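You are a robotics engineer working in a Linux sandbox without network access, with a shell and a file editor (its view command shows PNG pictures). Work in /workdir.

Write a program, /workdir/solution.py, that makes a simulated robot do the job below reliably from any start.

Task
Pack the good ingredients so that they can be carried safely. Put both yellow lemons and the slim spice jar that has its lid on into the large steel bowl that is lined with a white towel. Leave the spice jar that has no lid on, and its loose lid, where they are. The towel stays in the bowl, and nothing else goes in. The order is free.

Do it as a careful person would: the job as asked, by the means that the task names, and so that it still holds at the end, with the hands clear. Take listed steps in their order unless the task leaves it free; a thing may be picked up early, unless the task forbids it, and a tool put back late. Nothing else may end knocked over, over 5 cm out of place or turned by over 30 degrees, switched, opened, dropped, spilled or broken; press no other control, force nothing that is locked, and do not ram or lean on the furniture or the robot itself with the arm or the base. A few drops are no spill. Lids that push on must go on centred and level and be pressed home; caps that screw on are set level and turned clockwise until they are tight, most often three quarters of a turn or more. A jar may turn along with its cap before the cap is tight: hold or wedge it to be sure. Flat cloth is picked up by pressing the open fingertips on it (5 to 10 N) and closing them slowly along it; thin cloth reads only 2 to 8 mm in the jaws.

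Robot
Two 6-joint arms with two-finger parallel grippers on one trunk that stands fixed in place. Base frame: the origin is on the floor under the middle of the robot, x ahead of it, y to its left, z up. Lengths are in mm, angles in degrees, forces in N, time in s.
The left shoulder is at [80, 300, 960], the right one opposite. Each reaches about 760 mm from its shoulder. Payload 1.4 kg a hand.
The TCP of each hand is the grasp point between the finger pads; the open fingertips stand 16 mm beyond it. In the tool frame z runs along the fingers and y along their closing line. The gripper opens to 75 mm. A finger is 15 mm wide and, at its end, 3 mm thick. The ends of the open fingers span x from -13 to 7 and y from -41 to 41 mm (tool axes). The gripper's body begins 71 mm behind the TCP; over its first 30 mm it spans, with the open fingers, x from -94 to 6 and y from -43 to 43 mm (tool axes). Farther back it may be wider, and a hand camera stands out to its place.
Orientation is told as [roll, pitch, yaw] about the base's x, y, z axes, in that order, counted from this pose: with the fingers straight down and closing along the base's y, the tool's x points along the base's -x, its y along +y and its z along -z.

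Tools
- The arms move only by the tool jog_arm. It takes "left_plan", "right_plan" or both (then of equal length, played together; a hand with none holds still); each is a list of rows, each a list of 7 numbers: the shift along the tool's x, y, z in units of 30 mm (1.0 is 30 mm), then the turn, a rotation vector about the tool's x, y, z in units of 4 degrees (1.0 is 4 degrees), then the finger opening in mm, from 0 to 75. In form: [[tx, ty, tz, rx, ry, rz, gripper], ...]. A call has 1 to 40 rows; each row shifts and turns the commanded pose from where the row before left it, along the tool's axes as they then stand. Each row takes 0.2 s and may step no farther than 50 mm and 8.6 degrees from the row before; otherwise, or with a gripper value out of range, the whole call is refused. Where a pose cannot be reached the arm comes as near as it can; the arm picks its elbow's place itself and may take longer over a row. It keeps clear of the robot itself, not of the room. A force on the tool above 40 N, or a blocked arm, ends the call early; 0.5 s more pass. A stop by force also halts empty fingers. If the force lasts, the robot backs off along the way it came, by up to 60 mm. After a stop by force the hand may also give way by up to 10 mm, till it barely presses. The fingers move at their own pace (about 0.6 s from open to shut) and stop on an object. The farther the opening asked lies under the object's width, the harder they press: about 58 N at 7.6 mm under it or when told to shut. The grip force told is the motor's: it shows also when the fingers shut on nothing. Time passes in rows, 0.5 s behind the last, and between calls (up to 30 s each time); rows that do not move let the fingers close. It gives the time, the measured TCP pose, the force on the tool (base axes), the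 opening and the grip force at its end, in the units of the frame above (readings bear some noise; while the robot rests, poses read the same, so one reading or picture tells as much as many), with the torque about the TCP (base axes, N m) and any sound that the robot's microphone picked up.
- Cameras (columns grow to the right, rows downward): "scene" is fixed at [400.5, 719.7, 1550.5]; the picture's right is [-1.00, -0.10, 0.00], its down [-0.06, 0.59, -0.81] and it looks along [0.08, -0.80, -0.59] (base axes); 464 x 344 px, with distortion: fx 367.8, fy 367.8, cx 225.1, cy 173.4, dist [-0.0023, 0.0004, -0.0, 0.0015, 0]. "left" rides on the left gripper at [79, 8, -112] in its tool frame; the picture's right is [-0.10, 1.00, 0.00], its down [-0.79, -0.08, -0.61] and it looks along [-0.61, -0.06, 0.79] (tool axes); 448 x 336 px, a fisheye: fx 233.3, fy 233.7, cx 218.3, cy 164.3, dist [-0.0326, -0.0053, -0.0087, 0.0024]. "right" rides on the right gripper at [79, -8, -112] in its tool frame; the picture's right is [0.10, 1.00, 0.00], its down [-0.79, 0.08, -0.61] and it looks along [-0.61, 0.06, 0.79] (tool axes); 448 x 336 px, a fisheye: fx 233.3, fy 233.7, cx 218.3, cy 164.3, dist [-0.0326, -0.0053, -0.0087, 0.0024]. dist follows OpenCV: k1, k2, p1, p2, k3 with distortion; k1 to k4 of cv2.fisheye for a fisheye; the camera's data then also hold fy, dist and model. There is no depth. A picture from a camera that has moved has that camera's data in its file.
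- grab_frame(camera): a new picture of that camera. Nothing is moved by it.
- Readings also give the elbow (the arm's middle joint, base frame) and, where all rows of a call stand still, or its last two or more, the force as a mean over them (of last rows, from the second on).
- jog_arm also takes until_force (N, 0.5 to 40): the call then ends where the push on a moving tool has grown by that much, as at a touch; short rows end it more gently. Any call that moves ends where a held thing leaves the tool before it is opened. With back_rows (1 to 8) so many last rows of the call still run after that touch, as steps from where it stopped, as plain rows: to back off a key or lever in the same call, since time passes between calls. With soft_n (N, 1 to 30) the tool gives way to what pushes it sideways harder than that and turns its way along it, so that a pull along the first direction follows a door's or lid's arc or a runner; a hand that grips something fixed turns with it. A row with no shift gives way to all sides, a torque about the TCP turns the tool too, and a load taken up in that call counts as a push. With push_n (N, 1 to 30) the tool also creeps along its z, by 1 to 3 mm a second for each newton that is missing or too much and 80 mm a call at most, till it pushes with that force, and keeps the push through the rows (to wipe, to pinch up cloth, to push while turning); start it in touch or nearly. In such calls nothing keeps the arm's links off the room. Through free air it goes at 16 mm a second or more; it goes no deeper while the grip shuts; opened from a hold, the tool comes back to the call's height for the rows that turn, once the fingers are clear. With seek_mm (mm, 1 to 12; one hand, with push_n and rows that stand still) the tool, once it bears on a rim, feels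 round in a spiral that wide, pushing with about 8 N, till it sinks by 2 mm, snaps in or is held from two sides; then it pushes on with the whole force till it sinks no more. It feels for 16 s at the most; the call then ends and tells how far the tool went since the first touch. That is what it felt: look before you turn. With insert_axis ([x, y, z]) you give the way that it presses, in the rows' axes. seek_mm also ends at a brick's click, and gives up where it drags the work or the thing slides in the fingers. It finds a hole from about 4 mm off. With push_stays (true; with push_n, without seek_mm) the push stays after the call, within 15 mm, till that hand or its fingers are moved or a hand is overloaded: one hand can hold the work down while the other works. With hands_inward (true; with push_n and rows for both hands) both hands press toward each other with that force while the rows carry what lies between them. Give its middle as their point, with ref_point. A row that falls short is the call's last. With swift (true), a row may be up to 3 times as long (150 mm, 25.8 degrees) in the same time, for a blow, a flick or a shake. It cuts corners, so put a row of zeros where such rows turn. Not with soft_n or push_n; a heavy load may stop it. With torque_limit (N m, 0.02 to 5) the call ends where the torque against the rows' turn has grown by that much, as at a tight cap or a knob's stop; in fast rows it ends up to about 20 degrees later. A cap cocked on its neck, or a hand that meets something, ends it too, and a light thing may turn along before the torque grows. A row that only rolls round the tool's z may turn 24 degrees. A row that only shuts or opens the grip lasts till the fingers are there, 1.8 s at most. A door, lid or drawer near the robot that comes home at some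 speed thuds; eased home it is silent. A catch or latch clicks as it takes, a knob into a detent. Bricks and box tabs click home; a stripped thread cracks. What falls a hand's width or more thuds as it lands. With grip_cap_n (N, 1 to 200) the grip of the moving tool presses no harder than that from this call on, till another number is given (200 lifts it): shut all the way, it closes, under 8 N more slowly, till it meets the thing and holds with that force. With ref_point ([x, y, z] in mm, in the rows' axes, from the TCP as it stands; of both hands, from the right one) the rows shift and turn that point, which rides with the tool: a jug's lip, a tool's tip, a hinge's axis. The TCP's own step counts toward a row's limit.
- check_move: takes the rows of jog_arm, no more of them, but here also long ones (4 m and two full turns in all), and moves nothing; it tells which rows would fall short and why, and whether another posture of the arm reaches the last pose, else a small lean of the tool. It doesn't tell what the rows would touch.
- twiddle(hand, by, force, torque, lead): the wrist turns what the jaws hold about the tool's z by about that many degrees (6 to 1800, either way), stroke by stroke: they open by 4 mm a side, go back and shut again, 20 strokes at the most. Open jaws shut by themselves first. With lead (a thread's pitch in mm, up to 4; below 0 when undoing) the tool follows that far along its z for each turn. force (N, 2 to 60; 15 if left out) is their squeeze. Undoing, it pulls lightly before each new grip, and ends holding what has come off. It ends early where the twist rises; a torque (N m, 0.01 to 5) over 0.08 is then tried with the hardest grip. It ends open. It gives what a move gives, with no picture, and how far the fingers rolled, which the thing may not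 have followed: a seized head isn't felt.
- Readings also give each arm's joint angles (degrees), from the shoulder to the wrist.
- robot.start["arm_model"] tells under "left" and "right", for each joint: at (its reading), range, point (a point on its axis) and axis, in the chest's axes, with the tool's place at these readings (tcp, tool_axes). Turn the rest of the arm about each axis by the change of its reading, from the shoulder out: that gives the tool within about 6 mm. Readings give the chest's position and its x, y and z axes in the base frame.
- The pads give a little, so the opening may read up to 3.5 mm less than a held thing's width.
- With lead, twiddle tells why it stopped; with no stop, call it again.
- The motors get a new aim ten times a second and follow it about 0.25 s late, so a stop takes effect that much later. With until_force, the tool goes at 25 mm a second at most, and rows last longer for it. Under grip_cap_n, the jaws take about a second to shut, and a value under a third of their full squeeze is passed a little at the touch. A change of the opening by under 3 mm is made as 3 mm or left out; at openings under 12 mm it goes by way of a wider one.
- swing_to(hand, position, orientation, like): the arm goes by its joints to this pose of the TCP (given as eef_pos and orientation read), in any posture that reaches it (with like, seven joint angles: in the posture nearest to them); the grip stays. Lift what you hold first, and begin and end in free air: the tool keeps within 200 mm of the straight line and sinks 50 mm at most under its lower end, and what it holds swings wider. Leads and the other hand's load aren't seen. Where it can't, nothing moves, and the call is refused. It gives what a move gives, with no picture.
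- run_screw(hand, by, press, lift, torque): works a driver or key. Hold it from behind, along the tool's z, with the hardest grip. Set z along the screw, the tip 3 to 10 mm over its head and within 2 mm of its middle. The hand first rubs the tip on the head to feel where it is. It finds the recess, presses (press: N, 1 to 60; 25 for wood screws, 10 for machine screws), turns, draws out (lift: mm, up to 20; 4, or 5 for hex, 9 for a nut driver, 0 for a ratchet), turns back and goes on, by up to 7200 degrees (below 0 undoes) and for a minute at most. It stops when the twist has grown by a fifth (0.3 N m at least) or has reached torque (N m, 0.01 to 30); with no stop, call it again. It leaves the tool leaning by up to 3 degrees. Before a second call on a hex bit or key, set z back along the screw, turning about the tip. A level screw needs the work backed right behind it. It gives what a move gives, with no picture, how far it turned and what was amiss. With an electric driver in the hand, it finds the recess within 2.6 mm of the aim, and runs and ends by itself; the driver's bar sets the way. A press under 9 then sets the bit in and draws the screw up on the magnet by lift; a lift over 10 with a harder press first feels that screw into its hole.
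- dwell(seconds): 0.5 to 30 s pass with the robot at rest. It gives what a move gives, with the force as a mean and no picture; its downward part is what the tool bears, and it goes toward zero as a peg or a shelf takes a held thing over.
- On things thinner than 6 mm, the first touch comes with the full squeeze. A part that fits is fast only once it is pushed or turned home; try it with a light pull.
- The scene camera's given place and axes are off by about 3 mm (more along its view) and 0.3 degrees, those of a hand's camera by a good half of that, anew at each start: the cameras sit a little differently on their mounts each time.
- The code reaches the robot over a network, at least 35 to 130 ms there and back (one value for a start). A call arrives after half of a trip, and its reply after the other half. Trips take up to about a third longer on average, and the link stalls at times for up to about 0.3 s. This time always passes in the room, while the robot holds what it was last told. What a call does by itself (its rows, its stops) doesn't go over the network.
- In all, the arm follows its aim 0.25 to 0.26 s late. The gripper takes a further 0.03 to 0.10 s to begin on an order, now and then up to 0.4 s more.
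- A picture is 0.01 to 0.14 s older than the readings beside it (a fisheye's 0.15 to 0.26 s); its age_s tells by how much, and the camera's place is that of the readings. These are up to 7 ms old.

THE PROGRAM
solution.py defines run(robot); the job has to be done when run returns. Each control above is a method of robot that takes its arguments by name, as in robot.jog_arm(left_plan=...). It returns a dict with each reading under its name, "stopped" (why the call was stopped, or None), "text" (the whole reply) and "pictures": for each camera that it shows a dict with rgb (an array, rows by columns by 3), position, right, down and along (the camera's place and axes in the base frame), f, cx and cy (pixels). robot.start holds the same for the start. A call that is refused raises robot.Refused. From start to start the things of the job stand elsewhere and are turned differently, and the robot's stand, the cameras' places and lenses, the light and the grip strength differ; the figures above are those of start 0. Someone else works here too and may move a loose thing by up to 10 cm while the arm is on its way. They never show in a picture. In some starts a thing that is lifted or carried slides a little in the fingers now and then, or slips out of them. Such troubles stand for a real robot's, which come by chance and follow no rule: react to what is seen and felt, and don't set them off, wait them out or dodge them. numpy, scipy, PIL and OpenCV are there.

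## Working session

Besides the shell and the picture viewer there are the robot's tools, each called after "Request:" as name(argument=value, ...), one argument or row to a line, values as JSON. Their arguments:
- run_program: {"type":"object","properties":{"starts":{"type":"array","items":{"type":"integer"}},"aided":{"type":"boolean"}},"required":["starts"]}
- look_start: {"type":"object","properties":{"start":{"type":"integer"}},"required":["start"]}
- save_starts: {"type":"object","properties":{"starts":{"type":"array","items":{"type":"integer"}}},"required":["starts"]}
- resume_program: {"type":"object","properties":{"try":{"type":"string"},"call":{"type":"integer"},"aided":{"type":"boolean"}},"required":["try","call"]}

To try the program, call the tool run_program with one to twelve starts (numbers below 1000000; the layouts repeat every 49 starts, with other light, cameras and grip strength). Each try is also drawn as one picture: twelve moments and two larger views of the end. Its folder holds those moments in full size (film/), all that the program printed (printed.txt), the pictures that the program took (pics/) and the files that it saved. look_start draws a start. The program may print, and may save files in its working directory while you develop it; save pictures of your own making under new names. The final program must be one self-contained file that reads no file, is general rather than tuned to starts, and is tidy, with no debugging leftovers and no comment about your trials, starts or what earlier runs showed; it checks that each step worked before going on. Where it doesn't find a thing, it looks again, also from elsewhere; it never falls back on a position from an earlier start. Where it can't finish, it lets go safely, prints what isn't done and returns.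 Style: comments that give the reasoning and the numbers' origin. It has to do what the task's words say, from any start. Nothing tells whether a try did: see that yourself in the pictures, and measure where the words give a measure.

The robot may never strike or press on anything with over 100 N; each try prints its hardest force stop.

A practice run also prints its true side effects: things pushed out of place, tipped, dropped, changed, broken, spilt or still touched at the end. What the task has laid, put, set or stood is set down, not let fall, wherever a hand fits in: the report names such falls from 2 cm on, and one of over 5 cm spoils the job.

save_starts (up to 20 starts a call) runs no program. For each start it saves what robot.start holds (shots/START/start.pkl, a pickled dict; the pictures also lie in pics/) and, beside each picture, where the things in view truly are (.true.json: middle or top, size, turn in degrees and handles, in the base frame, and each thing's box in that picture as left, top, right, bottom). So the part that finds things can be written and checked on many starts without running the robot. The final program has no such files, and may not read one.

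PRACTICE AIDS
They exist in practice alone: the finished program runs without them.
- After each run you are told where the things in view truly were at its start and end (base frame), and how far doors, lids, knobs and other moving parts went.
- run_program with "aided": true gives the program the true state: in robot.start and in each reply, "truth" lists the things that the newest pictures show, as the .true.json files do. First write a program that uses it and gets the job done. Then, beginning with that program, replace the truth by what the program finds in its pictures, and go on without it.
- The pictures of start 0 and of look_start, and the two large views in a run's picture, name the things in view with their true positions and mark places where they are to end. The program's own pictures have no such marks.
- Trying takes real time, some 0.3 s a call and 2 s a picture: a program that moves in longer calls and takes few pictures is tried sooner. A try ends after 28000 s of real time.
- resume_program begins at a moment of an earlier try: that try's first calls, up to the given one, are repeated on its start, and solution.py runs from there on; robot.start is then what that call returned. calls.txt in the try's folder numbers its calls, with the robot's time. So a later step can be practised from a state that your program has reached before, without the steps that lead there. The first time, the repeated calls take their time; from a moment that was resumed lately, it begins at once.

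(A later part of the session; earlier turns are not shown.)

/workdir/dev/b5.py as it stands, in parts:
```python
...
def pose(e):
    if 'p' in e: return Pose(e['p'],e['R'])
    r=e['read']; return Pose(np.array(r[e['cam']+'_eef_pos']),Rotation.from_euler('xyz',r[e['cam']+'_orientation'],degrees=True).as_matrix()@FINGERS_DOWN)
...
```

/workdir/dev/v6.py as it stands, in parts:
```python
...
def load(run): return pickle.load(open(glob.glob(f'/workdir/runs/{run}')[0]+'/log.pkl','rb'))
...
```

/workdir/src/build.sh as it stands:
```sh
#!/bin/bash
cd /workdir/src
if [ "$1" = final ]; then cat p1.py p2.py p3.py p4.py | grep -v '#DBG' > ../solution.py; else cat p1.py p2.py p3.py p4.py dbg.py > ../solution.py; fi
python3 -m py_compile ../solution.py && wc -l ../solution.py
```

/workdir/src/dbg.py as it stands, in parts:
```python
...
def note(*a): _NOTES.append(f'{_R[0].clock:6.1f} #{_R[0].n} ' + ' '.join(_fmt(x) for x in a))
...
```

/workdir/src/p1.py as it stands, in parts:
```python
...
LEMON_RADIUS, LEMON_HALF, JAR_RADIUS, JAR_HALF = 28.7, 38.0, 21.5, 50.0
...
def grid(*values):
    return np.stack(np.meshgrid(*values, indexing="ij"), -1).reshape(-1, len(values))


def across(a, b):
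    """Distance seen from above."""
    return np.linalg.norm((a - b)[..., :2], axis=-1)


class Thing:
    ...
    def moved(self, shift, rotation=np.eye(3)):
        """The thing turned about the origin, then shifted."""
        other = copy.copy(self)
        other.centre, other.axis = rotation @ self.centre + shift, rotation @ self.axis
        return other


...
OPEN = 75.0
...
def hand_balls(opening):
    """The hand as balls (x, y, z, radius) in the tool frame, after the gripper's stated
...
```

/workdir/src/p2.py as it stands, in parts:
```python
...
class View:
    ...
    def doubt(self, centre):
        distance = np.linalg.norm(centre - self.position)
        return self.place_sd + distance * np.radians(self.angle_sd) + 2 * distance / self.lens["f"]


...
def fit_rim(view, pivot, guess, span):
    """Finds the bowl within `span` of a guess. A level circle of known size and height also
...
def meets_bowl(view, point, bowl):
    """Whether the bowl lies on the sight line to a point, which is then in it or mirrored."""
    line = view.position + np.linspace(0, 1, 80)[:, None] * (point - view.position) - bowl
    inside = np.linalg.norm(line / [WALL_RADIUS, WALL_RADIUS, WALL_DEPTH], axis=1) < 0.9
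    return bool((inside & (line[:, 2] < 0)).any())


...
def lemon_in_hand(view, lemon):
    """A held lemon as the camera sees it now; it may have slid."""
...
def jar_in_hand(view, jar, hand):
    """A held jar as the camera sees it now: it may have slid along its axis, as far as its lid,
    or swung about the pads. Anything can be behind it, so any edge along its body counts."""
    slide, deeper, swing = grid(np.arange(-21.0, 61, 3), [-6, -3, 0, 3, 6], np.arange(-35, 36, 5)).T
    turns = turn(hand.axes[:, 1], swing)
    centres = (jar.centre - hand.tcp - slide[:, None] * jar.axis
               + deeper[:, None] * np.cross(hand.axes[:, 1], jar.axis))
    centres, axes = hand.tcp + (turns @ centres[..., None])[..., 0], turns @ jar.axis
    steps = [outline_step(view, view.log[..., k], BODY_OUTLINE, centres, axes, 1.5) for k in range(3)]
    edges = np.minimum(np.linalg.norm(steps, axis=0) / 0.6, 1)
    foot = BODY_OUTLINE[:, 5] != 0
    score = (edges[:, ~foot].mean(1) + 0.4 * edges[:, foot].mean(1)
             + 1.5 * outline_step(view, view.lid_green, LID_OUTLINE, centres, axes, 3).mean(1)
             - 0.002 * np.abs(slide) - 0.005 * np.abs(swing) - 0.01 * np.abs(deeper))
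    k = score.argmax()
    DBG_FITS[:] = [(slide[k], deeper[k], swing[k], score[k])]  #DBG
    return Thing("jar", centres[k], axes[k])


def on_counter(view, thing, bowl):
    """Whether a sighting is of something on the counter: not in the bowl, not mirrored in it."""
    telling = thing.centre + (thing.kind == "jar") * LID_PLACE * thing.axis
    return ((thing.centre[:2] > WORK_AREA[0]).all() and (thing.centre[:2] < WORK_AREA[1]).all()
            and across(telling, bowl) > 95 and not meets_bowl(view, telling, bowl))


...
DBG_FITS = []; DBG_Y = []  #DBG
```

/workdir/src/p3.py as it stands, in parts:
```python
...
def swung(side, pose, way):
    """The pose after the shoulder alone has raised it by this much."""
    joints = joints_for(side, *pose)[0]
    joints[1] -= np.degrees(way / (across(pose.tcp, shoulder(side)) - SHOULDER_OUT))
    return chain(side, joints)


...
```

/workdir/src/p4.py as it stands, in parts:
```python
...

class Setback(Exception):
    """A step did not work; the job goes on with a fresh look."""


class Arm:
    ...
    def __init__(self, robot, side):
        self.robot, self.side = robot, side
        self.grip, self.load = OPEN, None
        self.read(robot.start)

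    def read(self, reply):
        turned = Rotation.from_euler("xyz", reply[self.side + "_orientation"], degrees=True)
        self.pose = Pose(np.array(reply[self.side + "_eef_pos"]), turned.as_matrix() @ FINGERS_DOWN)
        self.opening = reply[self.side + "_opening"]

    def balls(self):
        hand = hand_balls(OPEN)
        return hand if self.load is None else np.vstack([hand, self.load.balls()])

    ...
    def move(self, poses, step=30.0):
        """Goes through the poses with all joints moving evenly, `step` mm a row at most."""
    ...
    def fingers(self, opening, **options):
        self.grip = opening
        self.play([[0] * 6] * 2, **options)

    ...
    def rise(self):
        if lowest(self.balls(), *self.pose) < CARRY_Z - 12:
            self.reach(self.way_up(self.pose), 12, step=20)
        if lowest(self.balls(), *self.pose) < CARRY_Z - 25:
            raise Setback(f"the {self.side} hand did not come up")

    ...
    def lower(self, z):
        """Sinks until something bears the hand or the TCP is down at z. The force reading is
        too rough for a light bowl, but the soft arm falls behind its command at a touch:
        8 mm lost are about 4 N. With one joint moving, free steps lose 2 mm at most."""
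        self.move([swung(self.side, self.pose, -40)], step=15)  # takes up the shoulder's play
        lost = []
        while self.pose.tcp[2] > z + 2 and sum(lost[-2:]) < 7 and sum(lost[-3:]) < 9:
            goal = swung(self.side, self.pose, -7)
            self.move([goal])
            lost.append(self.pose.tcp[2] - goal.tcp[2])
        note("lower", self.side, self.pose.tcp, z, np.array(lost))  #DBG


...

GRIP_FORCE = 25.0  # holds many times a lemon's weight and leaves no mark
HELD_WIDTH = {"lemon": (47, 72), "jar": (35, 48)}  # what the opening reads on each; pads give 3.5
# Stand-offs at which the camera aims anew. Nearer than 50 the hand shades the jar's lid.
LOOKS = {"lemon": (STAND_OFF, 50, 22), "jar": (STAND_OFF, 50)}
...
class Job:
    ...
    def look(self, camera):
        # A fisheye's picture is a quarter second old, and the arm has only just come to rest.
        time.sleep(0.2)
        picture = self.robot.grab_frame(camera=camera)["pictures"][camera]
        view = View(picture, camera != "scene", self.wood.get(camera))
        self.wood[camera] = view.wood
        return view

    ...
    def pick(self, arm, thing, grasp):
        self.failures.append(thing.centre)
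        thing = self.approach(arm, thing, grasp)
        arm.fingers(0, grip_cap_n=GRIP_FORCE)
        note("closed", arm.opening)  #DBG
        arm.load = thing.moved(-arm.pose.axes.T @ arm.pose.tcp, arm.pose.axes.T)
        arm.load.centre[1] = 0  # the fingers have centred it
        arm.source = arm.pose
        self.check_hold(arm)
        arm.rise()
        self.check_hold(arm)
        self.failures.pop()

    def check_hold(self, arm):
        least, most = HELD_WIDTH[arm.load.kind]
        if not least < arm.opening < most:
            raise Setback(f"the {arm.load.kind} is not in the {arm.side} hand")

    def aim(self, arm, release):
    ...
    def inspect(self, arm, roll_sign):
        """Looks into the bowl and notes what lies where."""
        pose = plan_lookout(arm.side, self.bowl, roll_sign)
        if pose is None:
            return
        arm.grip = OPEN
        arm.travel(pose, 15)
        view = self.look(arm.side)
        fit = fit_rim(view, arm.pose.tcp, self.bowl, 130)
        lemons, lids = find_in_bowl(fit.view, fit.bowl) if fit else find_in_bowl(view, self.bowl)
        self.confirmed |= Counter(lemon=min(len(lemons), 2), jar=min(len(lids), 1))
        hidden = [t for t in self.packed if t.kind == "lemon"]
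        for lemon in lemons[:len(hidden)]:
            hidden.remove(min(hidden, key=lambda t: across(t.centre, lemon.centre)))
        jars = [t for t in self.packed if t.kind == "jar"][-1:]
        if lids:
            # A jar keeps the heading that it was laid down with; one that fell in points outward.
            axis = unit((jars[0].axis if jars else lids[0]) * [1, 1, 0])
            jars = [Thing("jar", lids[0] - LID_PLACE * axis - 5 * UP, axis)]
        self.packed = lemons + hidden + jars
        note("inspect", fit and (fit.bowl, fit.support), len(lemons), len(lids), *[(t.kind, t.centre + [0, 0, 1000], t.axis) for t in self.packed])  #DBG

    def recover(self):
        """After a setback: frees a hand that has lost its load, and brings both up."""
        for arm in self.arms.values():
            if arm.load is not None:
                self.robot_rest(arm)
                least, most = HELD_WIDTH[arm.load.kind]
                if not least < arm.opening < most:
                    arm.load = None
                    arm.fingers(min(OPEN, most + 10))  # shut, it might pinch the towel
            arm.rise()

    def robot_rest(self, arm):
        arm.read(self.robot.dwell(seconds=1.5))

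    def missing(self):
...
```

```bash
cd /workdir/src; python3 - <<'EOF'
import re
p2=open('p2.py').read()
p2=p2.replace('''    slide, deeper, swing = grid(np.arange(-21.0, 61, 3), [-6, -3, 0, 3, 6], np.arange(-35, 36, 5)).T
    turns''','''    gripped = (hand.tcp - jar.centre) @ jar.axis
    slide, deeper, swing = grid(np.arange(-21.0, JAR_HALF + 12 - gripped, 3), [-6, -3, 0, 3, 6],
                                np.arange(-35, 36, 5)).T
    turns''')
p2=p2.replace('''            and across(telling, bowl) > 95 and not meets_bowl(view, telling, bowl))''','''            and view.doubt(telling) < 56  # 650 away, a hand's camera no longer tells things apart
            and across(telling, bowl) > 95 and not meets_bowl(view, telling, bowl))''')
open('p2.py','w').write(p2)
p4=open('p4.py').read()
p4=p4.replace('''        self.grip, self.load = OPEN, None
''','''        self.grip, self.load = OPEN, None
        self.source = None  # the pose in which the load was taken
''')
p4=p4.replace('''    def balls(self):
        hand = hand_balls(OPEN)''','''    def take(self, thing):
        tcp, axes = self.pose
        self.load = thing.moved(-axes.T @ tcp, axes.T)
        self.load.centre[1] = 0  # the fingers have centred it

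    def holds(self):
        least, most = HELD_WIDTH[self.load.kind]
        return least < self.opening < most

    def balls(self):
        hand = hand_balls(OPEN)''')
p4=p4.replace('''        lost = []
        while self.pose.tcp[2] > z + 2 and sum(lost[-2:]) < 7 and sum(lost[-3:]) < 9:
            goal = swung(self.side, self.pose, -7)
            self.move([goal])
            lost.append(self.pose.tcp[2] - goal.tcp[2])
        note("lower", self.side, self.pose.tcp, z, np.array(lost))  #DBG''','''        lag = [0.0]
        while self.pose.tcp[2] > z + 2 and lag[-1] - np.median(lag[-9:]) < 6.5:
            goal = swung(self.side, self.pose, -7)
            self.move([goal])
            lag.append(lag[-1] + self.pose.tcp[2] - goal.tcp[2])
        note("lower", self.side, self.pose.tcp, z, np.array(lag))  #DBG''')
p4=p4.replace('''        8 mm lost are about 4 N. With one joint moving, free steps lose 2 mm at most."""''','''        7 mm lost are about 4 N. With one joint moving, the free lag wavers by 5 mm at most."""''')
p4=p4.replace('''        arm.load = thing.moved(-arm.pose.axes.T @ arm.pose.tcp, arm.pose.axes.T)
        arm.load.centre[1] = 0  # the fingers have centred it
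        arm.source = arm.pose
        self.check_hold(arm)
        arm.rise()
        self.check_hold(arm)
        self.failures.pop()

    def check_hold(self, arm):
        least, most = HELD_WIDTH[arm.load.kind]
        if not least < arm.opening < most:
            raise Setback(f"the {arm.load.kind} is not in the {arm.side} hand")
''','''        arm.take(thing)
        arm.source = arm.pose
        if not arm.holds():
            raise Setback(f"the {arm.side} hand has missed the {thing.kind}")
        arm.rise()
        if self.has_slid(arm, self.look(arm.side)):
            arm.rise()
        self.failures.pop()

    def has_slid(self, arm, view):
        """Checks the load by the opening and by eye, and notes its new place if it has slid."""
        if not arm.holds():
            raise Setback(f"the {arm.load.kind} has left the {arm.side} hand")
        held = arm.load.moved(*arm.pose)
        seen = jar_in_hand(view, held, arm.pose) if held.kind == "jar" else lemon_in_hand(view, held)
        note("in hand", arm.opening, arm.pose.axes.T @ (seen.centre - held.centre), DBG_FITS[:1] if held.kind == "jar" else "")  #DBG
        if np.linalg.norm(seen.centre - held.centre) < CLEAR_SLIDE[held.kind]:
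            return False
        arm.take(seen)
        return True
''')
p4=p4.replace('''            self.check_hold(arm)
            fit = fit_rim(self.look(arm.side), arm.pose.tcp, self.bowl, 130)
''','''            view = self.look(arm.side)
            if self.has_slid(arm, view):
                raise Setback(f"the {arm.load.kind} has slid in the fingers")
            fit = fit_rim(view, arm.pose.tcp, self.bowl, 130)
''')
p4=p4.replace('''                self.robot_rest(arm)
                least, most = HELD_WIDTH[arm.load.kind]
                if not least < arm.opening < most:
                    arm.load = None
                    arm.fingers(min(OPEN, most + 10))  # shut, it might pinch the towel
            arm.rise()

    def robot_rest(self, arm):
        arm.read(self.robot.dwell(seconds=1.5))
''','''                arm.read(self.robot.dwell(seconds=1.0))  # jaws that have lost it are still closing
                if not arm.holds():
                    opening, arm.load = HELD_WIDTH[arm.load.kind][1], None
                    arm.fingers(opening)  # shut, they might pinch the towel
            arm.rise()
''')
p4=p4.replace('''GRIP_FORCE = 25.0  # holds many times a lemon's weight and leaves no mark
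HELD_WIDTH = {"lemon": (47, 72), "jar": (35, 48)}  # what the opening reads on each; pads give 3.5
''','''GRIP_FORCE = {"lemon": 35.0, "jar": 50.0}  # many times their weight, and leaves no mark
CLEAR_SLIDE = {"lemon": 10, "jar": 20}  # less than this may be the camera's error
''')
p4=p4.replace('grip_cap_n=GRIP_FORCE)','grip_cap_n=GRIP_FORCE[thing.kind])')
p4=p4.replace('''class Setback(Exception):''','''# What the opening reads on each thing, from its narrowest to its widest; the pads give 3.5.
HELD_WIDTH = {"lemon": (44, 72), "jar": (33, 50)}


class Setback(Exception):''')
open('p4.py','w').write(p4)
EOF
./build.sh
```

```text
1240 ../solution.py
```

Request:
run_program(
  starts=[8,2,16,22],
  aided=true,
)

```text
start 8: the program ran to its end; ended at 206 s after 169 calls; force stops 0; side effects: none; picture: runs/008_start8/film.png
truly, at the start (base frame, mm): oregano jar middle [387.0, 272.0, 925.0], turned -26.0 degrees; lemon middle [549.0, 336.0, 903.0]; lemon middle [574.0, -242.0, 903.0]; lid middle [387.0, 272.0, 969.0], turned -26.0 degrees; white dish towel middle [526.0, -1.0, 919.0], its own corners [[482.0, 42.0, 892.0], [497.0, -53.0, 890.0], [588.0, -30.0, 919.0], [575.0, 78.0, 956.0]], 20% lying open; steel mixing bowl middle [530.0, 0.0, 937.0], turned -90.0 degrees; lid middle [650.0, -280.0, 884.0], turned -90.0 degrees; cumin jar middle [670.0, -200.0, 925.0], turned -90.0 degrees
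truly, at the end (base frame, mm): oregano jar middle [533.0, -14.0, 914.0], turned -15.0 degrees; lemon middle [473.0, -25.0, 935.0]; lemon middle [491.0, 41.0, 935.0]; lid middle [650.0, -280.0, 884.0], turned -90.0 degrees; cumin jar middle [670.0, -200.0, 925.0], turned -90.0 degrees; lid middle [552.0, 25.0, 921.0], turned -15.0 degrees; steel mixing bowl middle [530.0, 0.0, 937.0], turned -90.0 degrees; white dish towel middle [530.0, 4.0, 903.0], its own corners [[498.0, 37.0, 882.0], [498.0, -45.0, 882.0], [592.0, -30.0, 917.0], [558.0, 91.0, 940.0]], 22% lying open
Done: both lemons and the closed jar were seen in the bowl.
calls 169 clock 205 pics 40

start 2: the program ran to its end; ended at 189 s after 151 calls; force stops 0; side effects: lemon was let fall 2 cm into its place; picture: runs/008_start2/film.png
truly, at the start (base frame, mm): oregano jar middle [483.0, 331.0, 925.0], turned -154.0 degrees; steel bowl top [630.0, 50.0, 879.0], turned -90.0 degrees; lemon middle [697.0, 318.0, 903.0]; lemon middle [542.0, -224.0, 903.0]; lid middle [483.0, 331.0, 969.0], turned -154.0 degrees; lid middle [750.0, -230.0, 884.0], turned -90.0 degrees; cumin jar middle [770.0, -150.0, 925.0], turned -90.0 degrees; white dish towel middle [626.0, 49.0, 919.0], its own corners [[582.0, 92.0, 892.0], [597.0, -3.0, 890.0], [688.0, 20.0, 919.0], [675.0, 128.0, 956.0]], 20% lying open; steel mixing bowl middle [630.0, 50.0, 937.0], turned -90.0 degrees
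truly, at the end (base frame, mm): oregano jar middle [656.0, 37.0, 917.0], turned 128.0 degrees; lemon middle [584.0, 51.0, 931.0]; lemon middle [656.0, 106.0, 929.0]; steel mixing bowl middle [630.0, 50.0, 937.0], turned -90.0 degrees; white dish towel middle [616.0, 49.0, 902.0], its own corners [[589.0, 90.0, 888.0], [595.0, -3.0, 891.0], [690.0, 10.0, 907.0], [628.0, 120.0, 920.0]], 22% lying open
Done: both lemons and the closed jar were seen in the bowl.
calls 151 clock 188 pics 38

start 16: the program ran to its end; ended at 204 s after 176 calls; force stops 0; side effects: none; picture: runs/008_start16/film.png
truly, at the start (base frame, mm): oregano jar middle [534.0, 217.0, 925.0], turned 16.0 degrees; lemon middle [742.0, 183.0, 903.0]; lemon middle [632.0, -395.0, 903.0]; lid middle [534.0, 217.0, 969.0], turned 16.0 degrees; white dish towel middle [626.0, -51.0, 919.0], its own corners [[582.0, -8.0, 892.0], [597.0, -103.0, 890.0], [688.0, -80.0, 919.0], [675.0, 28.0, 956.0]], 20% lying open; steel mixing bowl middle [630.0, -50.0, 937.0], turned -90.0 degrees; lid middle [750.0, -330.0, 884.0], turned -90.0 degrees; cumin jar middle [770.0, -250.0, 925.0], turned -90.0 degrees
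truly, at the end (base frame, mm): oregano jar middle [665.0, -62.0, 918.0], turned -49.0 degrees; lemon middle [611.0, -121.0, 941.0]; lemon middle [647.0, 3.0, 933.0]; lid middle [636.0, -95.0, 925.0], turned -49.0 degrees; steel mixing bowl middle [637.0, -50.0, 937.0], turned -92.0 degrees
truly, parts that move: induction plate plus key slides from 0 (shut) to 2 (open) mm: -0 at the start, -0 to -0 on the way, -0 at the end; induction plate power key slides from 0 (shut) to 2 (open) mm: -0 at the start, -0 to -0 on the way, -0 at the end
Done: both lemons and the closed jar were seen in the bowl.
calls 176 clock 204 pics 43

start 22: the program ran to its end; ended at 201 s after 159 calls; force stops 0; side effects: none; picture: runs/008_start22/film.png
truly, at the start (base frame, mm): oregano jar middle [485.0, 210.0, 925.0], turned 117.0 degrees; steel bowl top [580.0, -100.0, 879.0], turned -90.0 degrees; lemon middle [634.0, 265.0, 903.0]; lemon middle [505.0, -373.0, 903.0]; lid middle [485.0, 210.0, 969.0], turned 117.0 degrees; white dish towel middle [576.0, -101.0, 919.0], its own corners [[532.0, -58.0, 892.0], [547.0, -153.0, 890.0], [638.0, -130.0, 919.0], [625.0, -22.0, 956.0]], 20% lying open; steel mixing bowl middle [580.0, -100.0, 937.0], turned -90.0 degrees; lid middle [700.0, -380.0, 884.0], turned -90.0 degrees; cumin jar middle [720.0, -300.0, 925.0], turned -90.0 degrees
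truly, at the end (base frame, mm): oregano jar middle [612.0, -146.0, 925.0], turned -82.0 degrees; steel bowl top [581.0, -102.0, 879.0], turned -88.0 degrees; lemon middle [552.0, -104.0, 927.0]; lemon middle [603.0, -56.0, 930.0]; lid middle [569.0, -156.0, 916.0], turned -82.0 degrees; steel mixing bowl middle [581.0, -102.0, 937.0], turned -88.0 degrees; white dish towel middle [574.0, -97.0, 902.0], its own corners [[534.0, -60.0, 892.0], [550.0, -153.0, 887.0], [641.0, -131.0, 896.0], [586.0, -21.0, 916.0]], 21% lying open; cumin jar middle [720.0, -300.0, 925.0], turned -90.0 degrees; lid middle [700.0, -380.0, 884.0], turned -90.0 degrees
Done: both lemons and the closed jar were seen in the bowl.
calls 159 clock 200 pics 38
```

```bash
cd /workdir; for r in runs/008_*; do echo == $r; grep -E ' (in hand|aim|lower|release|closed|inspect|STOP|TEXT|REFUSED) ' $r/notes.txt | cut -c1-210; done
```

```text
== runs/008_start16
  23.1 #15 closed 42.3
  26.1 #17 in hand 42.3 [ 1.8  0.  -2.2] ((0.00 -3.0 -5.0 1.53))
  26.1 #17 release (46 -19 -43 57 100 961 961 947 958 -38)
  33.4 #22 in hand 42.3 [-0.1 -0.   0.1] ((0.00 0.00 -5.0 1.83))
  33.4 #22 aim ([ 634.7  -48.3 1000. ] [ 0.6 -0.   0. ] -3.3 0.27)
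  38.4 #28 in hand 42.3 [-0.1  0.   0.1] ((0.00 0.00 -5.0 1.79))
  38.4 #28 aim ([ 640.2  -43.8 1000. ] [ 1.1 -1.6  0. ] -4.4 0.31)
  40.8 #31 in hand 42.3 [-0.1 -0.   0.1] ((0.00 0.00 -5.0 1.82))
  40.8 #31 aim ([ 641.6  -42.4 1000. ] [ 1.6 -2.2  0. ] -3.3 0.29)
  56.4 #50 lower left [689.5 -66.5 947.7] 946.4 [ 0.   1.7  3.5  0.5  1.  -2.4  2.1 -3.7 -0.4 -2.1  0.8  2.9  4.6 -8.4  0.1  1.1  7.   7.3  9.5]
  63.9 #57 inspect ([ 646.4  -54.2 1000. ] 0.49) 0 1 (jar [ 47.1 -43.1 922. ] [-1.  -0.2  0. ])
  90.3 #79 closed 50.7
  94.2 #82 in hand 50.5 [ 0.8 -3.1  4.7] 
  94.2 #82 release (0 36 23 33 110 921 921 920 930 -69)
 100.5 #85 in hand 50.5 [-0.4 -0.4  1.2] 
 100.5 #85 aim ([ 641.   -60.2 1000. ] [-6.2 -0.6  0. ] -17.0 0.39)
 102.8 #88 in hand 50.5 [ 0.  -1.2  0.3] 
 102.8 #88 aim ([ 638.5  -55.1 1000. ] [-0.5  2.4  0. ] -14.0 0.31)
 105.2 #91 in hand 50.5 [ 0.3 -0.7  1.4] 
 105.2 #91 aim ([ 641.   -56.3 1000. ] [-3.8  0.5  0. ] -15.7 0.34)
 121.8 #112 lower right [645.9  -7.2 952.9] 931.2 [ 0.   2.8  3.1  2.9  0.1  3.6 -1.7  3.   5.   2.1  1.   7.1  2.   3.4 -1.5  4.5  6.5  4.3  8.2  8.9 11.2]
 128.9 #119 inspect ([ 636.5  -62.4 1000. ] 0.60) 1 1 (lemon [ 11.   52.4 932.2] [-0.1  1.   0. ]) (jar [ 43.8 -37.4 922. ] [-1.  -0.2  0. ])
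 149.1 #133 closed 56.1
 154.0 #136 in hand 55.4 [-11.5  -0.8  21.6] 
 154.0 #136 release (0 -64 -42 57 -80 987 987 975 985 -26)
 161.6 #139 in hand 55.4 [ 4.3 -2.8 -2.2] 
 161.6 #139 aim ([ 639.1  -52.5 1000. ] [-0.5 -0.1  0. ] -1.03 0.44)
 163.8 #142 in hand 55.4 [ 3.7 -2.7 -2.5] 
 163.8 #142 aim ([ 641.6  -49.5 1000. ] [-0.5 -0.4  0. ] -1.44 0.42)
 175.9 #157 lower left [ 618.  -111.6  971.3] 972.9 [ 0.   2.4  1.1 -0.5  3.4  1.4  1.2  0.2  0.1  2.  -0.5  5.2  2.5  2.4  0.5]
 191.7 #168 inspect ([ 644.8  -56.8 1000. ] 0.40) 2 1 (lemon [ 14.9  51.9 922.6] [-0.2  1.   0. ]) (lemon [-30.9 -62.6 953.6] [-0.7  0.7  0. ]) (jar [ 40.  -32.8 922. ] [-1.  -0.2  0. ])
== runs/008_start2
  28.0 #18 closed 42.0
  31.0 #20 in hand 42.0 [ 6.6 -0.  -0.6] ((6.0 -3.0 10.0 2.1))
  31.0 #20 release (36 0 -24 39 110 941 941 919 940 -56)
  36.1 #22 in hand 42.0 [ 5.4 -0.   1.5] ((6.0 0.00 15.0 1.99))
  36.1 #22 aim ([ 627.1   38.3 1000. ] [-1.3  1.2  0. ] -22.0 0.42)
  37.4 #24 in hand 42.0 [ 6.6 -0.  -0.6] ((6.0 -3.0 10.0 1.96))
  37.4 #24 aim ([ 626.8   37.7 1000. ] [-0.9  1.5  0. ] -24.0 0.39)
  51.6 #40 lower left [665.1  34.4 966.8] 942.7 [ 0.   2.7  3.6 -2.7 -2.4  0.3 -0.7  1.5  1.3 -1.8 -4.6  3.2  3.3  1.3  5.2  8. ]
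  59.0 #47 inspect ([ 617.8   42.8 1000. ] 0.49) 0 1 (jar [ 22.5  -6.8 922. ] [-0.9 -0.5  0. ])
  88.7 #66 closed 51.2
  92.8 #69 in hand 50.8 [0.  0.9 1.4] 
  92.8 #69 release (0 50 31 51 110 958 956 958 964 -36)
  99.6 #74 in hand 50.8 [-1.9  2.1  2.9] 
  99.6 #74 aim ([ 631.9   52.6 1000. ] [0.  1.5 0. ] -9.1 0.40)
 101.9 #77 in hand 50.8 [-1.9  2.3  2.5] 
 101.9 #77 aim ([ 632.2   54.8 1000. ] [0.7 1.2 0. ] -7.6 0.36)
 117.1 #94 lower right [634.1 110.9 963. ] 961.6 [0.  3.6 1.6 5.1 3.2 3.5 2.9 1.8 0.9 3.6 3.3 3.4 1.6 5.3 2.9 5.7 7.6]
 124.9 #101 inspect ([ 624.1   54.9 1000. ] 0.60) 1 1 (lemon [ 30.1  60.5 924.4] [0.1 1.  0. ]) (jar [ 21.4 -10.7 922. ] [-0.9 -0.5  0. ])
 148.1 #118 closed 56.8
 152.4 #121 in hand 56.0 [-1.1 -3.1  5.4] 
 152.4 #121 release (9 16 -14 42 80 973 973 949 959 -27)
 159.5 #123 in hand 56.4 [-3.2 -1.   5.3] 
 159.5 #123 aim ([ 625.9   48.1 1000. ] [3.8 4.  0. ] -19.0 0.37)
 161.2 #125 in hand 56.4 [-4.5 -1.2  7.2] 
 161.2 #125 aim ([ 625.4   50.5 1000. ] [3.9 4.2 0. ] -19.2 0.34)
 174.8 #140 lower left [637.9  60.1 991. ] 970.3 [ 0.   2.4  6.8  1.4  3.2  3.9  3.6  4.2  7.3  4.9  2.4  4.2  3.7  7.6 12.7]
 183.2 #147 inspect ([ 619.6   35.7 1000. ] 0.44) 2 1 (lemon [-43.3   0.2 923.8] [-0.1  1.   0. ]) (lemon [ 29.5  59.7 916.6] [0. 1. 0.]) (jar [ 26.2 -14.4 922. ] [-0.9 -0.5  0. ])
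== runs/008_start22
  26.0 #16 closed 41.3
  29.0 #18 in hand 41.3 [ 6.2  0.  -2. ] ((3.0 -6.0 -10.0 1.75))
  29.0 #18 release (35 -35 -58 54 100 958 958 936 954 -40)
  37.1 #22 in hand 41.0 [ 6.2  0.  -2. ] ((3.0 -6.0 -10.0 2.1))
  37.1 #22 aim ([ 582.6 -106.6 1000. ] [1.1 1.5 0. ] -18.0 0.30)
  40.7 #26 in hand 41.0 [-2.3 -0.   2.3] ((0.00 3.0 -10.0 2.1))
  40.7 #26 aim ([ 582.  -108.9 1000. ] [0.2 1.8 0. ] -15.8 0.27)
  55.6 #43 lower left [ 618.9 -146.3  967.9] 951.7 [ 0.   2.4  6.2  2.6  4.   1.7  5.9  4.9  4.2  5.5  7.3  3.2  7.1  3.1  6.6 10.9 16.2]
  63.2 #50 inspect ([ 585.  -103.4 1000. ] 0.39) 0 1 (jar [ 24.2 -51.4 922. ] [-1.  0.  0.])
  89.2 #65 closed 50.7
  93.3 #68 in hand 50.3 [-0.2 -0.1  1.3] 
  93.3 #68 release (0 36 21 18 100 917 917 913 923 -75)
 102.1 #71 in hand 50.3 [-3.2 -0.3  2.8] 
 102.1 #71 aim ([ 588.2 -106.9 1000. ] [-1.1 -0.3  0. ] -3.4 0.46)
 105.6 #75 in hand 50.3 [-3.1  0.1  2.4] 
 105.6 #75 aim ([ 589.8 -111.1 1000. ] [-2.2 -1.   0. ] -4.6 0.42)
 124.6 #95 lower right [594.3 -63.  943.2] 913.2 [ 0.   3.7  2.2  3.2  0.4 -2.4  1.6 -1.7  5.   4.5  6.5  0.3 -0.   1.   7.2  4.  -3.1  1.   7.5  7.7]
 132.6 #102 inspect ([ 575.7 -105.2 1000. ] 0.69) 1 1 (lemon [ 16.5  43.2 924.8] [-0.3  1.   0. ]) (jar [ 32.5 -54.8 922. ] [-1.  0.  0.])
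 157.2 #119 closed 50.7
 161.5 #122 in hand 50.3 [-1.3 -3.6  1.7] 
 161.5 #122 release (-9 -16 -38 48 -80 962 962 959 969 -33)
 167.5 #125 in hand 50.3 [-0.7 -5.2 -1.2] 
 167.5 #125 aim ([ 578.5 -109.9 1000. ] [0.1 2.4 0. ] -13.7 0.41)
 171.2 #130 in hand 50.3 [-0.6 -5.4 -0.9] 
 171.2 #130 aim ([ 578.2 -110.1 1000. ] [-0.2  2.9  0. ] -15.4 0.40)
 186.7 #148 lower left [ 569.4 -132.   971.6] 970.6 [ 0.   3.   3.7 -0.1  3.2  2.9  1.5  5.3  4.   2.8 -0.2  5.6  0.7  3.6  6.   3.6  8.5 13.8]
 194.0 #155 inspect ([ 578.  -109.5 1000. ] 0.56) 2 1 (lemon [-25.6  -6.2 920.3] [0.8 0.6 0. ]) (lemon [ 26.4  43.1 925.2] [-0.2  1.   0. ]) (jar [ 29.7 -55.3 922. ] [-1.  0.  0.])
== runs/008_start8
  25.0 #15 closed 41.6
  28.0 #17 in hand 38.0 [34.5  0.  28.9] ((45.0 0.00 -5.0 2.00))
  29.9 #18 release (-9 -16 -23 24 -70 969 969 949 971 -47)
  37.9 #24 in hand 38.0 [0.4 0.  4.2] ((3.0 3.0 0.00 2.3))
  37.9 #24 aim ([ 526.4   -0.3 1000. ] [2.4 0.8 0. ] -5.5 0.34)
  40.4 #27 in hand 38.0 [0.4 0.  4.2] ((3.0 3.0 0.00 2.2))
  40.4 #27 aim ([ 533.3   -5.2 1000. ] [-1.6 -1.2  0. ] 4.7 0.30)
  43.4 #30 in hand 38.0 [0.4 0.  4.2] ((3.0 3.0 0.00 2.2))
  43.4 #30 aim ([ 526.5   -2.8 1000. ] [1.9 0.5 0. ] -6.2 0.36)
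  46.1 #33 in hand 38.0 [0. 0. 0.] ((0.00 0.00 0.00 2.2))
  46.1 #33 aim ([ 530.9   -3.5 1000. ] [-0.3 -0.6  0. ] 0.69 0.28)
  65.4 #55 lower left [536.5   7.6 969.1] 946.4 [ 0.   1.9  0.6  1.5  2.1  1.8 -1.1  0.4 -1.1  2.3  2.   1.2  4.   4.1  2.4  0.2  4.   2.7  4.   2.   6.2 10.9]
  73.1 #62 inspect ([ 525.1   -1.9 1000. ] 0.67) 0 1 (jar [ -1.  -14.6 922. ] [0.4 0.9 0. ])
  96.3 #76 closed 50.7
 100.6 #79 in hand 50.4 [-2.5 -0.7  0. ] 
 100.6 #79 release (-45 45 72 33 90 946 946 942 947 -47)
 106.3 #82 in hand 50.4 [-3.2  0.2  1.2] 
 106.3 #82 aim ([ 529.   -1. 1000.] [-2.3 -0.9  0. ] -5.9 0.54)
 107.5 #84 in hand 50.4 [-3.2  0.5  1.5] 
 107.5 #84 aim ([ 529.7   -2.8 1000. ] [-2.2 -1.1  0. ] -6.7 0.53)
 125.8 #105 lower right [482.   55.7 946. ] 944.9 [ 0.   5.   0.7  1.1  2.3  4.2  4.2  3.   2.1  3.7  1.1  2.2  1.9  2.6  5.1  1.7  3.4  6.1  5.5  7.5 12.7]
 134.5 #112 inspect ([ 528.9   -6.9 1000. ] 0.62) 1 1 (lemon [-38.5  41.9 923.7] [-1.   0.1  0. ]) (jar [  1.7 -14.9 922. ] [0.4 0.9 0. ])
 160.7 #130 closed 50.7
 164.7 #133 in hand 50.4 [-2.8 -0.4  5.9] 
 164.7 #133 release (-59 -24 -53 24 -60 953 953 943 952 -39)
 172.5 #136 in hand 50.4 [-0.2 -2.6 -1.1] 
 172.5 #136 aim ([ 527.2    1.3 1000. ] [ 2.4 -0.1  0. ] -6.2 0.60)
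 173.8 #138 in hand 50.4 [-0.3 -1.2  0.7] 
 173.8 #138 aim ([ 527.2    2.2 1000. ] [2.6 0.3 0. ] -6.6 0.52)
 190.8 #158 lower left [467.1 -33.8 947.8] 945.1 [ 0.  -0.5 -1.4  0.9  0.4  0.1  1.3 -1.3  2.2  0.3  3.3  1.7  0.5  3.9  3.1  1.9 -0.7  5.   7.5 12.1]
 199.3 #165 inspect ([ 524.9   -1.8 1000. ] 0.59) 2 2 (lemon [-37.3  38.3 925.7] [-1.   0.1  0. ]) (lemon [-54.6 -29.8 925.5] [1.  0.1 0. ]) (jar [ 13.3 -21.2 922. ] [0.4 0.9 0. ])
```

```bash
cd /workdir; for r in runs/008_*; do echo == $r; grep -E '  T .* (down|open) ' -A0 $r/notes.txt | grep -v '^--' | sed -E 's/(cumi|whit|indu|stee)\[[^]]*\]//g' | cut -c1-170; done; python3 - <<'EOF'
import pickle
L=pickle.load(open('/workdir/runs/008_start2/log.pkl','rb'))
print([(e['n'],e['tag'],e['cam']) for e in L])
EOF
```

```text
== runs/008_start16
  56.4 #51   T left down oreg[689,-69,949] lemo[742,183,903] lemo[632,-395,903] lid[647,-80,959]    lid[750,-330,884] big[1010,-35,935] biga[1010,-41,898]  smal[950,-378,
  57.6 #53   T left open oreg[684,-85,933] lemo[742,183,903] lemo[632,-395,903]  lid[645,-106,926]   lid[750,-330,884] big[1010,-35,935] biga[1010,-41,898]  smal[950,-378
 121.8 #113   T right down oreg[668,-66,919] lemo[742,183,903] lemo[639,-11,944]   lid[641,-101,926]  lid[750,-330,884]  big[1010,-35,935] biga[1010,-41,898]
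 123.0 #115   T right open oreg[666,-65,919] lemo[742,183,903] lemo[643,0,934]   lid[639,-100,926]  lid[750,-330,884]  big[1010,-35,935] biga[1010,-41,898]
 175.9 #158   T left down oreg[666,-65,918] lemo[621,-119,966] lemo[644,1,933] lid[640,-100,923]    lid[750,-330,884] big[1010,-35,935] biga[1010,-41,898] smal[950,-378,9
 177.5 #160   T left open oreg[667,-64,918] lemo[620,-128,951] lemo[645,2,933] lid[640,-99,925]    lid[750,-330,884] big[1010,-35,935] biga[1010,-41,898] smal[950,-378,92
== runs/008_start2
  51.6 #41   T left down oreg[674,50,947] lemo[697,318,903] lemo[542,-224,903]  lid[637,31,962]   lid[750,-230,884] big[1010,65,935] biga[1010,59,898]  smal[950,-278,927]
  53.0 #43   T left open oreg[659,34,919] lemo[697,318,903] lemo[542,-224,903]   lid[619,15,913]  lid[750,-230,884] big[1010,65,935] biga[1010,59,898]  smal[950,-278,927]
 117.1 #95   T right down oreg[657,37,918] lemo[697,318,903] lemo[635,99,960]   lid[617,18,912]  lid[750,-230,884]  big[1010,65,935] biga[1010,59,898]
 118.6 #97   T right open oreg[656,37,917] lemo[697,318,903] lemo[658,107,931]   lid[617,18,912]  lid[750,-230,884]  big[1010,65,935] biga[1010,59,898]
 174.8 #141   T left down oreg[656,38,917] lemo[646,63,972] lemo[659,106,929]   lid[617,18,912]  lid[750,-230,884] big[1010,65,935]  biga[1010,59,898]
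 176.2 #143   T left open oreg[656,36,917] lemo[645,56,964] lemo[657,106,930]   lid[617,17,911]  lid[750,-230,884] big[1010,65,935]  biga[1010,59,898]
== runs/008_start22
  55.6 #44   T left down oreg[629,-133,953] lemo[634,265,903] lemo[505,-373,903] lid[587,-128,967]    lid[700,-380,884] big[960,-85,935] biga[960,-91,898]  smal[900,-428,
  56.9 #46   T left open oreg[614,-152,930] lemo[634,265,903] lemo[505,-373,903]  lid[572,-159,918]   lid[700,-380,884] big[960,-85,935] biga[960,-91,898]  smal[900,-428,
 124.6 #96   T right down oreg[612,-146,926] lemo[634,265,903] lemo[593,-71,948]   lid[570,-157,917]  lid[700,-380,884] big[960,-85,935]  biga[960,-91,898]
 126.4 #98   T right open oreg[612,-146,926] lemo[634,265,903] lemo[596,-59,932]   lid[570,-157,917]  lid[700,-380,884] big[960,-85,935]  biga[960,-91,898]
 186.7 #149   T left down oreg[612,-146,926] lemo[570,-116,967] lemo[597,-60,928]  lid[570,-157,917]   lid[700,-380,884] big[960,-85,935] biga[960,-91,898]  smal[900,-428
 188.1 #151   T left open oreg[612,-146,925] lemo[568,-129,956] lemo[596,-58,927]  lid[570,-156,915]   lid[700,-380,884] big[960,-85,935] biga[960,-91,898]  smal[900,-428
== runs/008_start8
  65.4 #56   T left down oreg[519,-26,934] lemo[549,336,903] lemo[574,-242,903] lid[533,5,963]    lid[650,-280,884] big[910,15,935] biga[910,9,898] 
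  66.7 #58   T left open oreg[529,-14,914] lemo[549,336,903] lemo[574,-242,903]  lid[547,26,921]   lid[650,-280,884] big[910,15,935] biga[910,9,898] 
 125.8 #106   T right down oreg[529,-13,914] lemo[549,336,903] lemo[489,48,945]  lid[548,27,921]   lid[650,-280,884]  big[910,15,935] biga[910,9,898]
 127.1 #108   T right open oreg[529,-14,914] lemo[549,336,903] lemo[490,45,940]  lid[548,26,921]   lid[650,-280,884]  big[910,15,935] biga[910,9,898]
 190.8 #159   T left down oreg[530,-14,914] lemo[473,-29,952] lemo[488,37,933]   lid[549,26,921]  lid[650,-280,884] big[910,15,935] biga[910,9,898]
 192.1 #161   T left open oreg[533,-14,914] lemo[473,-34,939] lemo[492,40,933]   lid[552,25,921]  lid[650,-280,884] big[910,15,935] biga[910,9,898]
[(5, 'survey', 'scene'), (6, 'survey', 'left'), (7, 'survey', 'right'), (10, 'sight', 'left'), (15, 'sight', 'left'), (20, 'pick', 'left'), (22, 'aim', 'left'), (24, 'aim', 'left'), (41, 'down', 'left'), (43, 'open', 'left'), (47, 'inspect', 'left'), (49, 'survey', 'scene'), (50, 'survey', 'left'), (51, 'survey', 'right'), (54, 'sight', 'right'), (57, 'sight', 'right'), (60, 'sight', 'right'), (69, 'pick', 'right'), (74, 'aim', 'right'), (77, 'aim', 'right'), (95, 'down', 'right'), (97, 'open', 'right'), (101, 'inspect', 'right'), (103, 'survey', 'scene'), (104, 'survey', 'left'), (105, 'survey', 'right'), (109, 'sight', 'left'), (113, 'sight', 'left'), (116, 'sight', 'left'), (121, 'pick', 'left'), (123, 'aim', 'left'), (125, 'aim', 'left'), (141, 'down', 'left'), (143, 'open', 'left'), (147, 'inspect', 'left'), (149, 'survey', 'scene'), (150, 'survey', 'left'), (151, 'survey', 'right')]
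```

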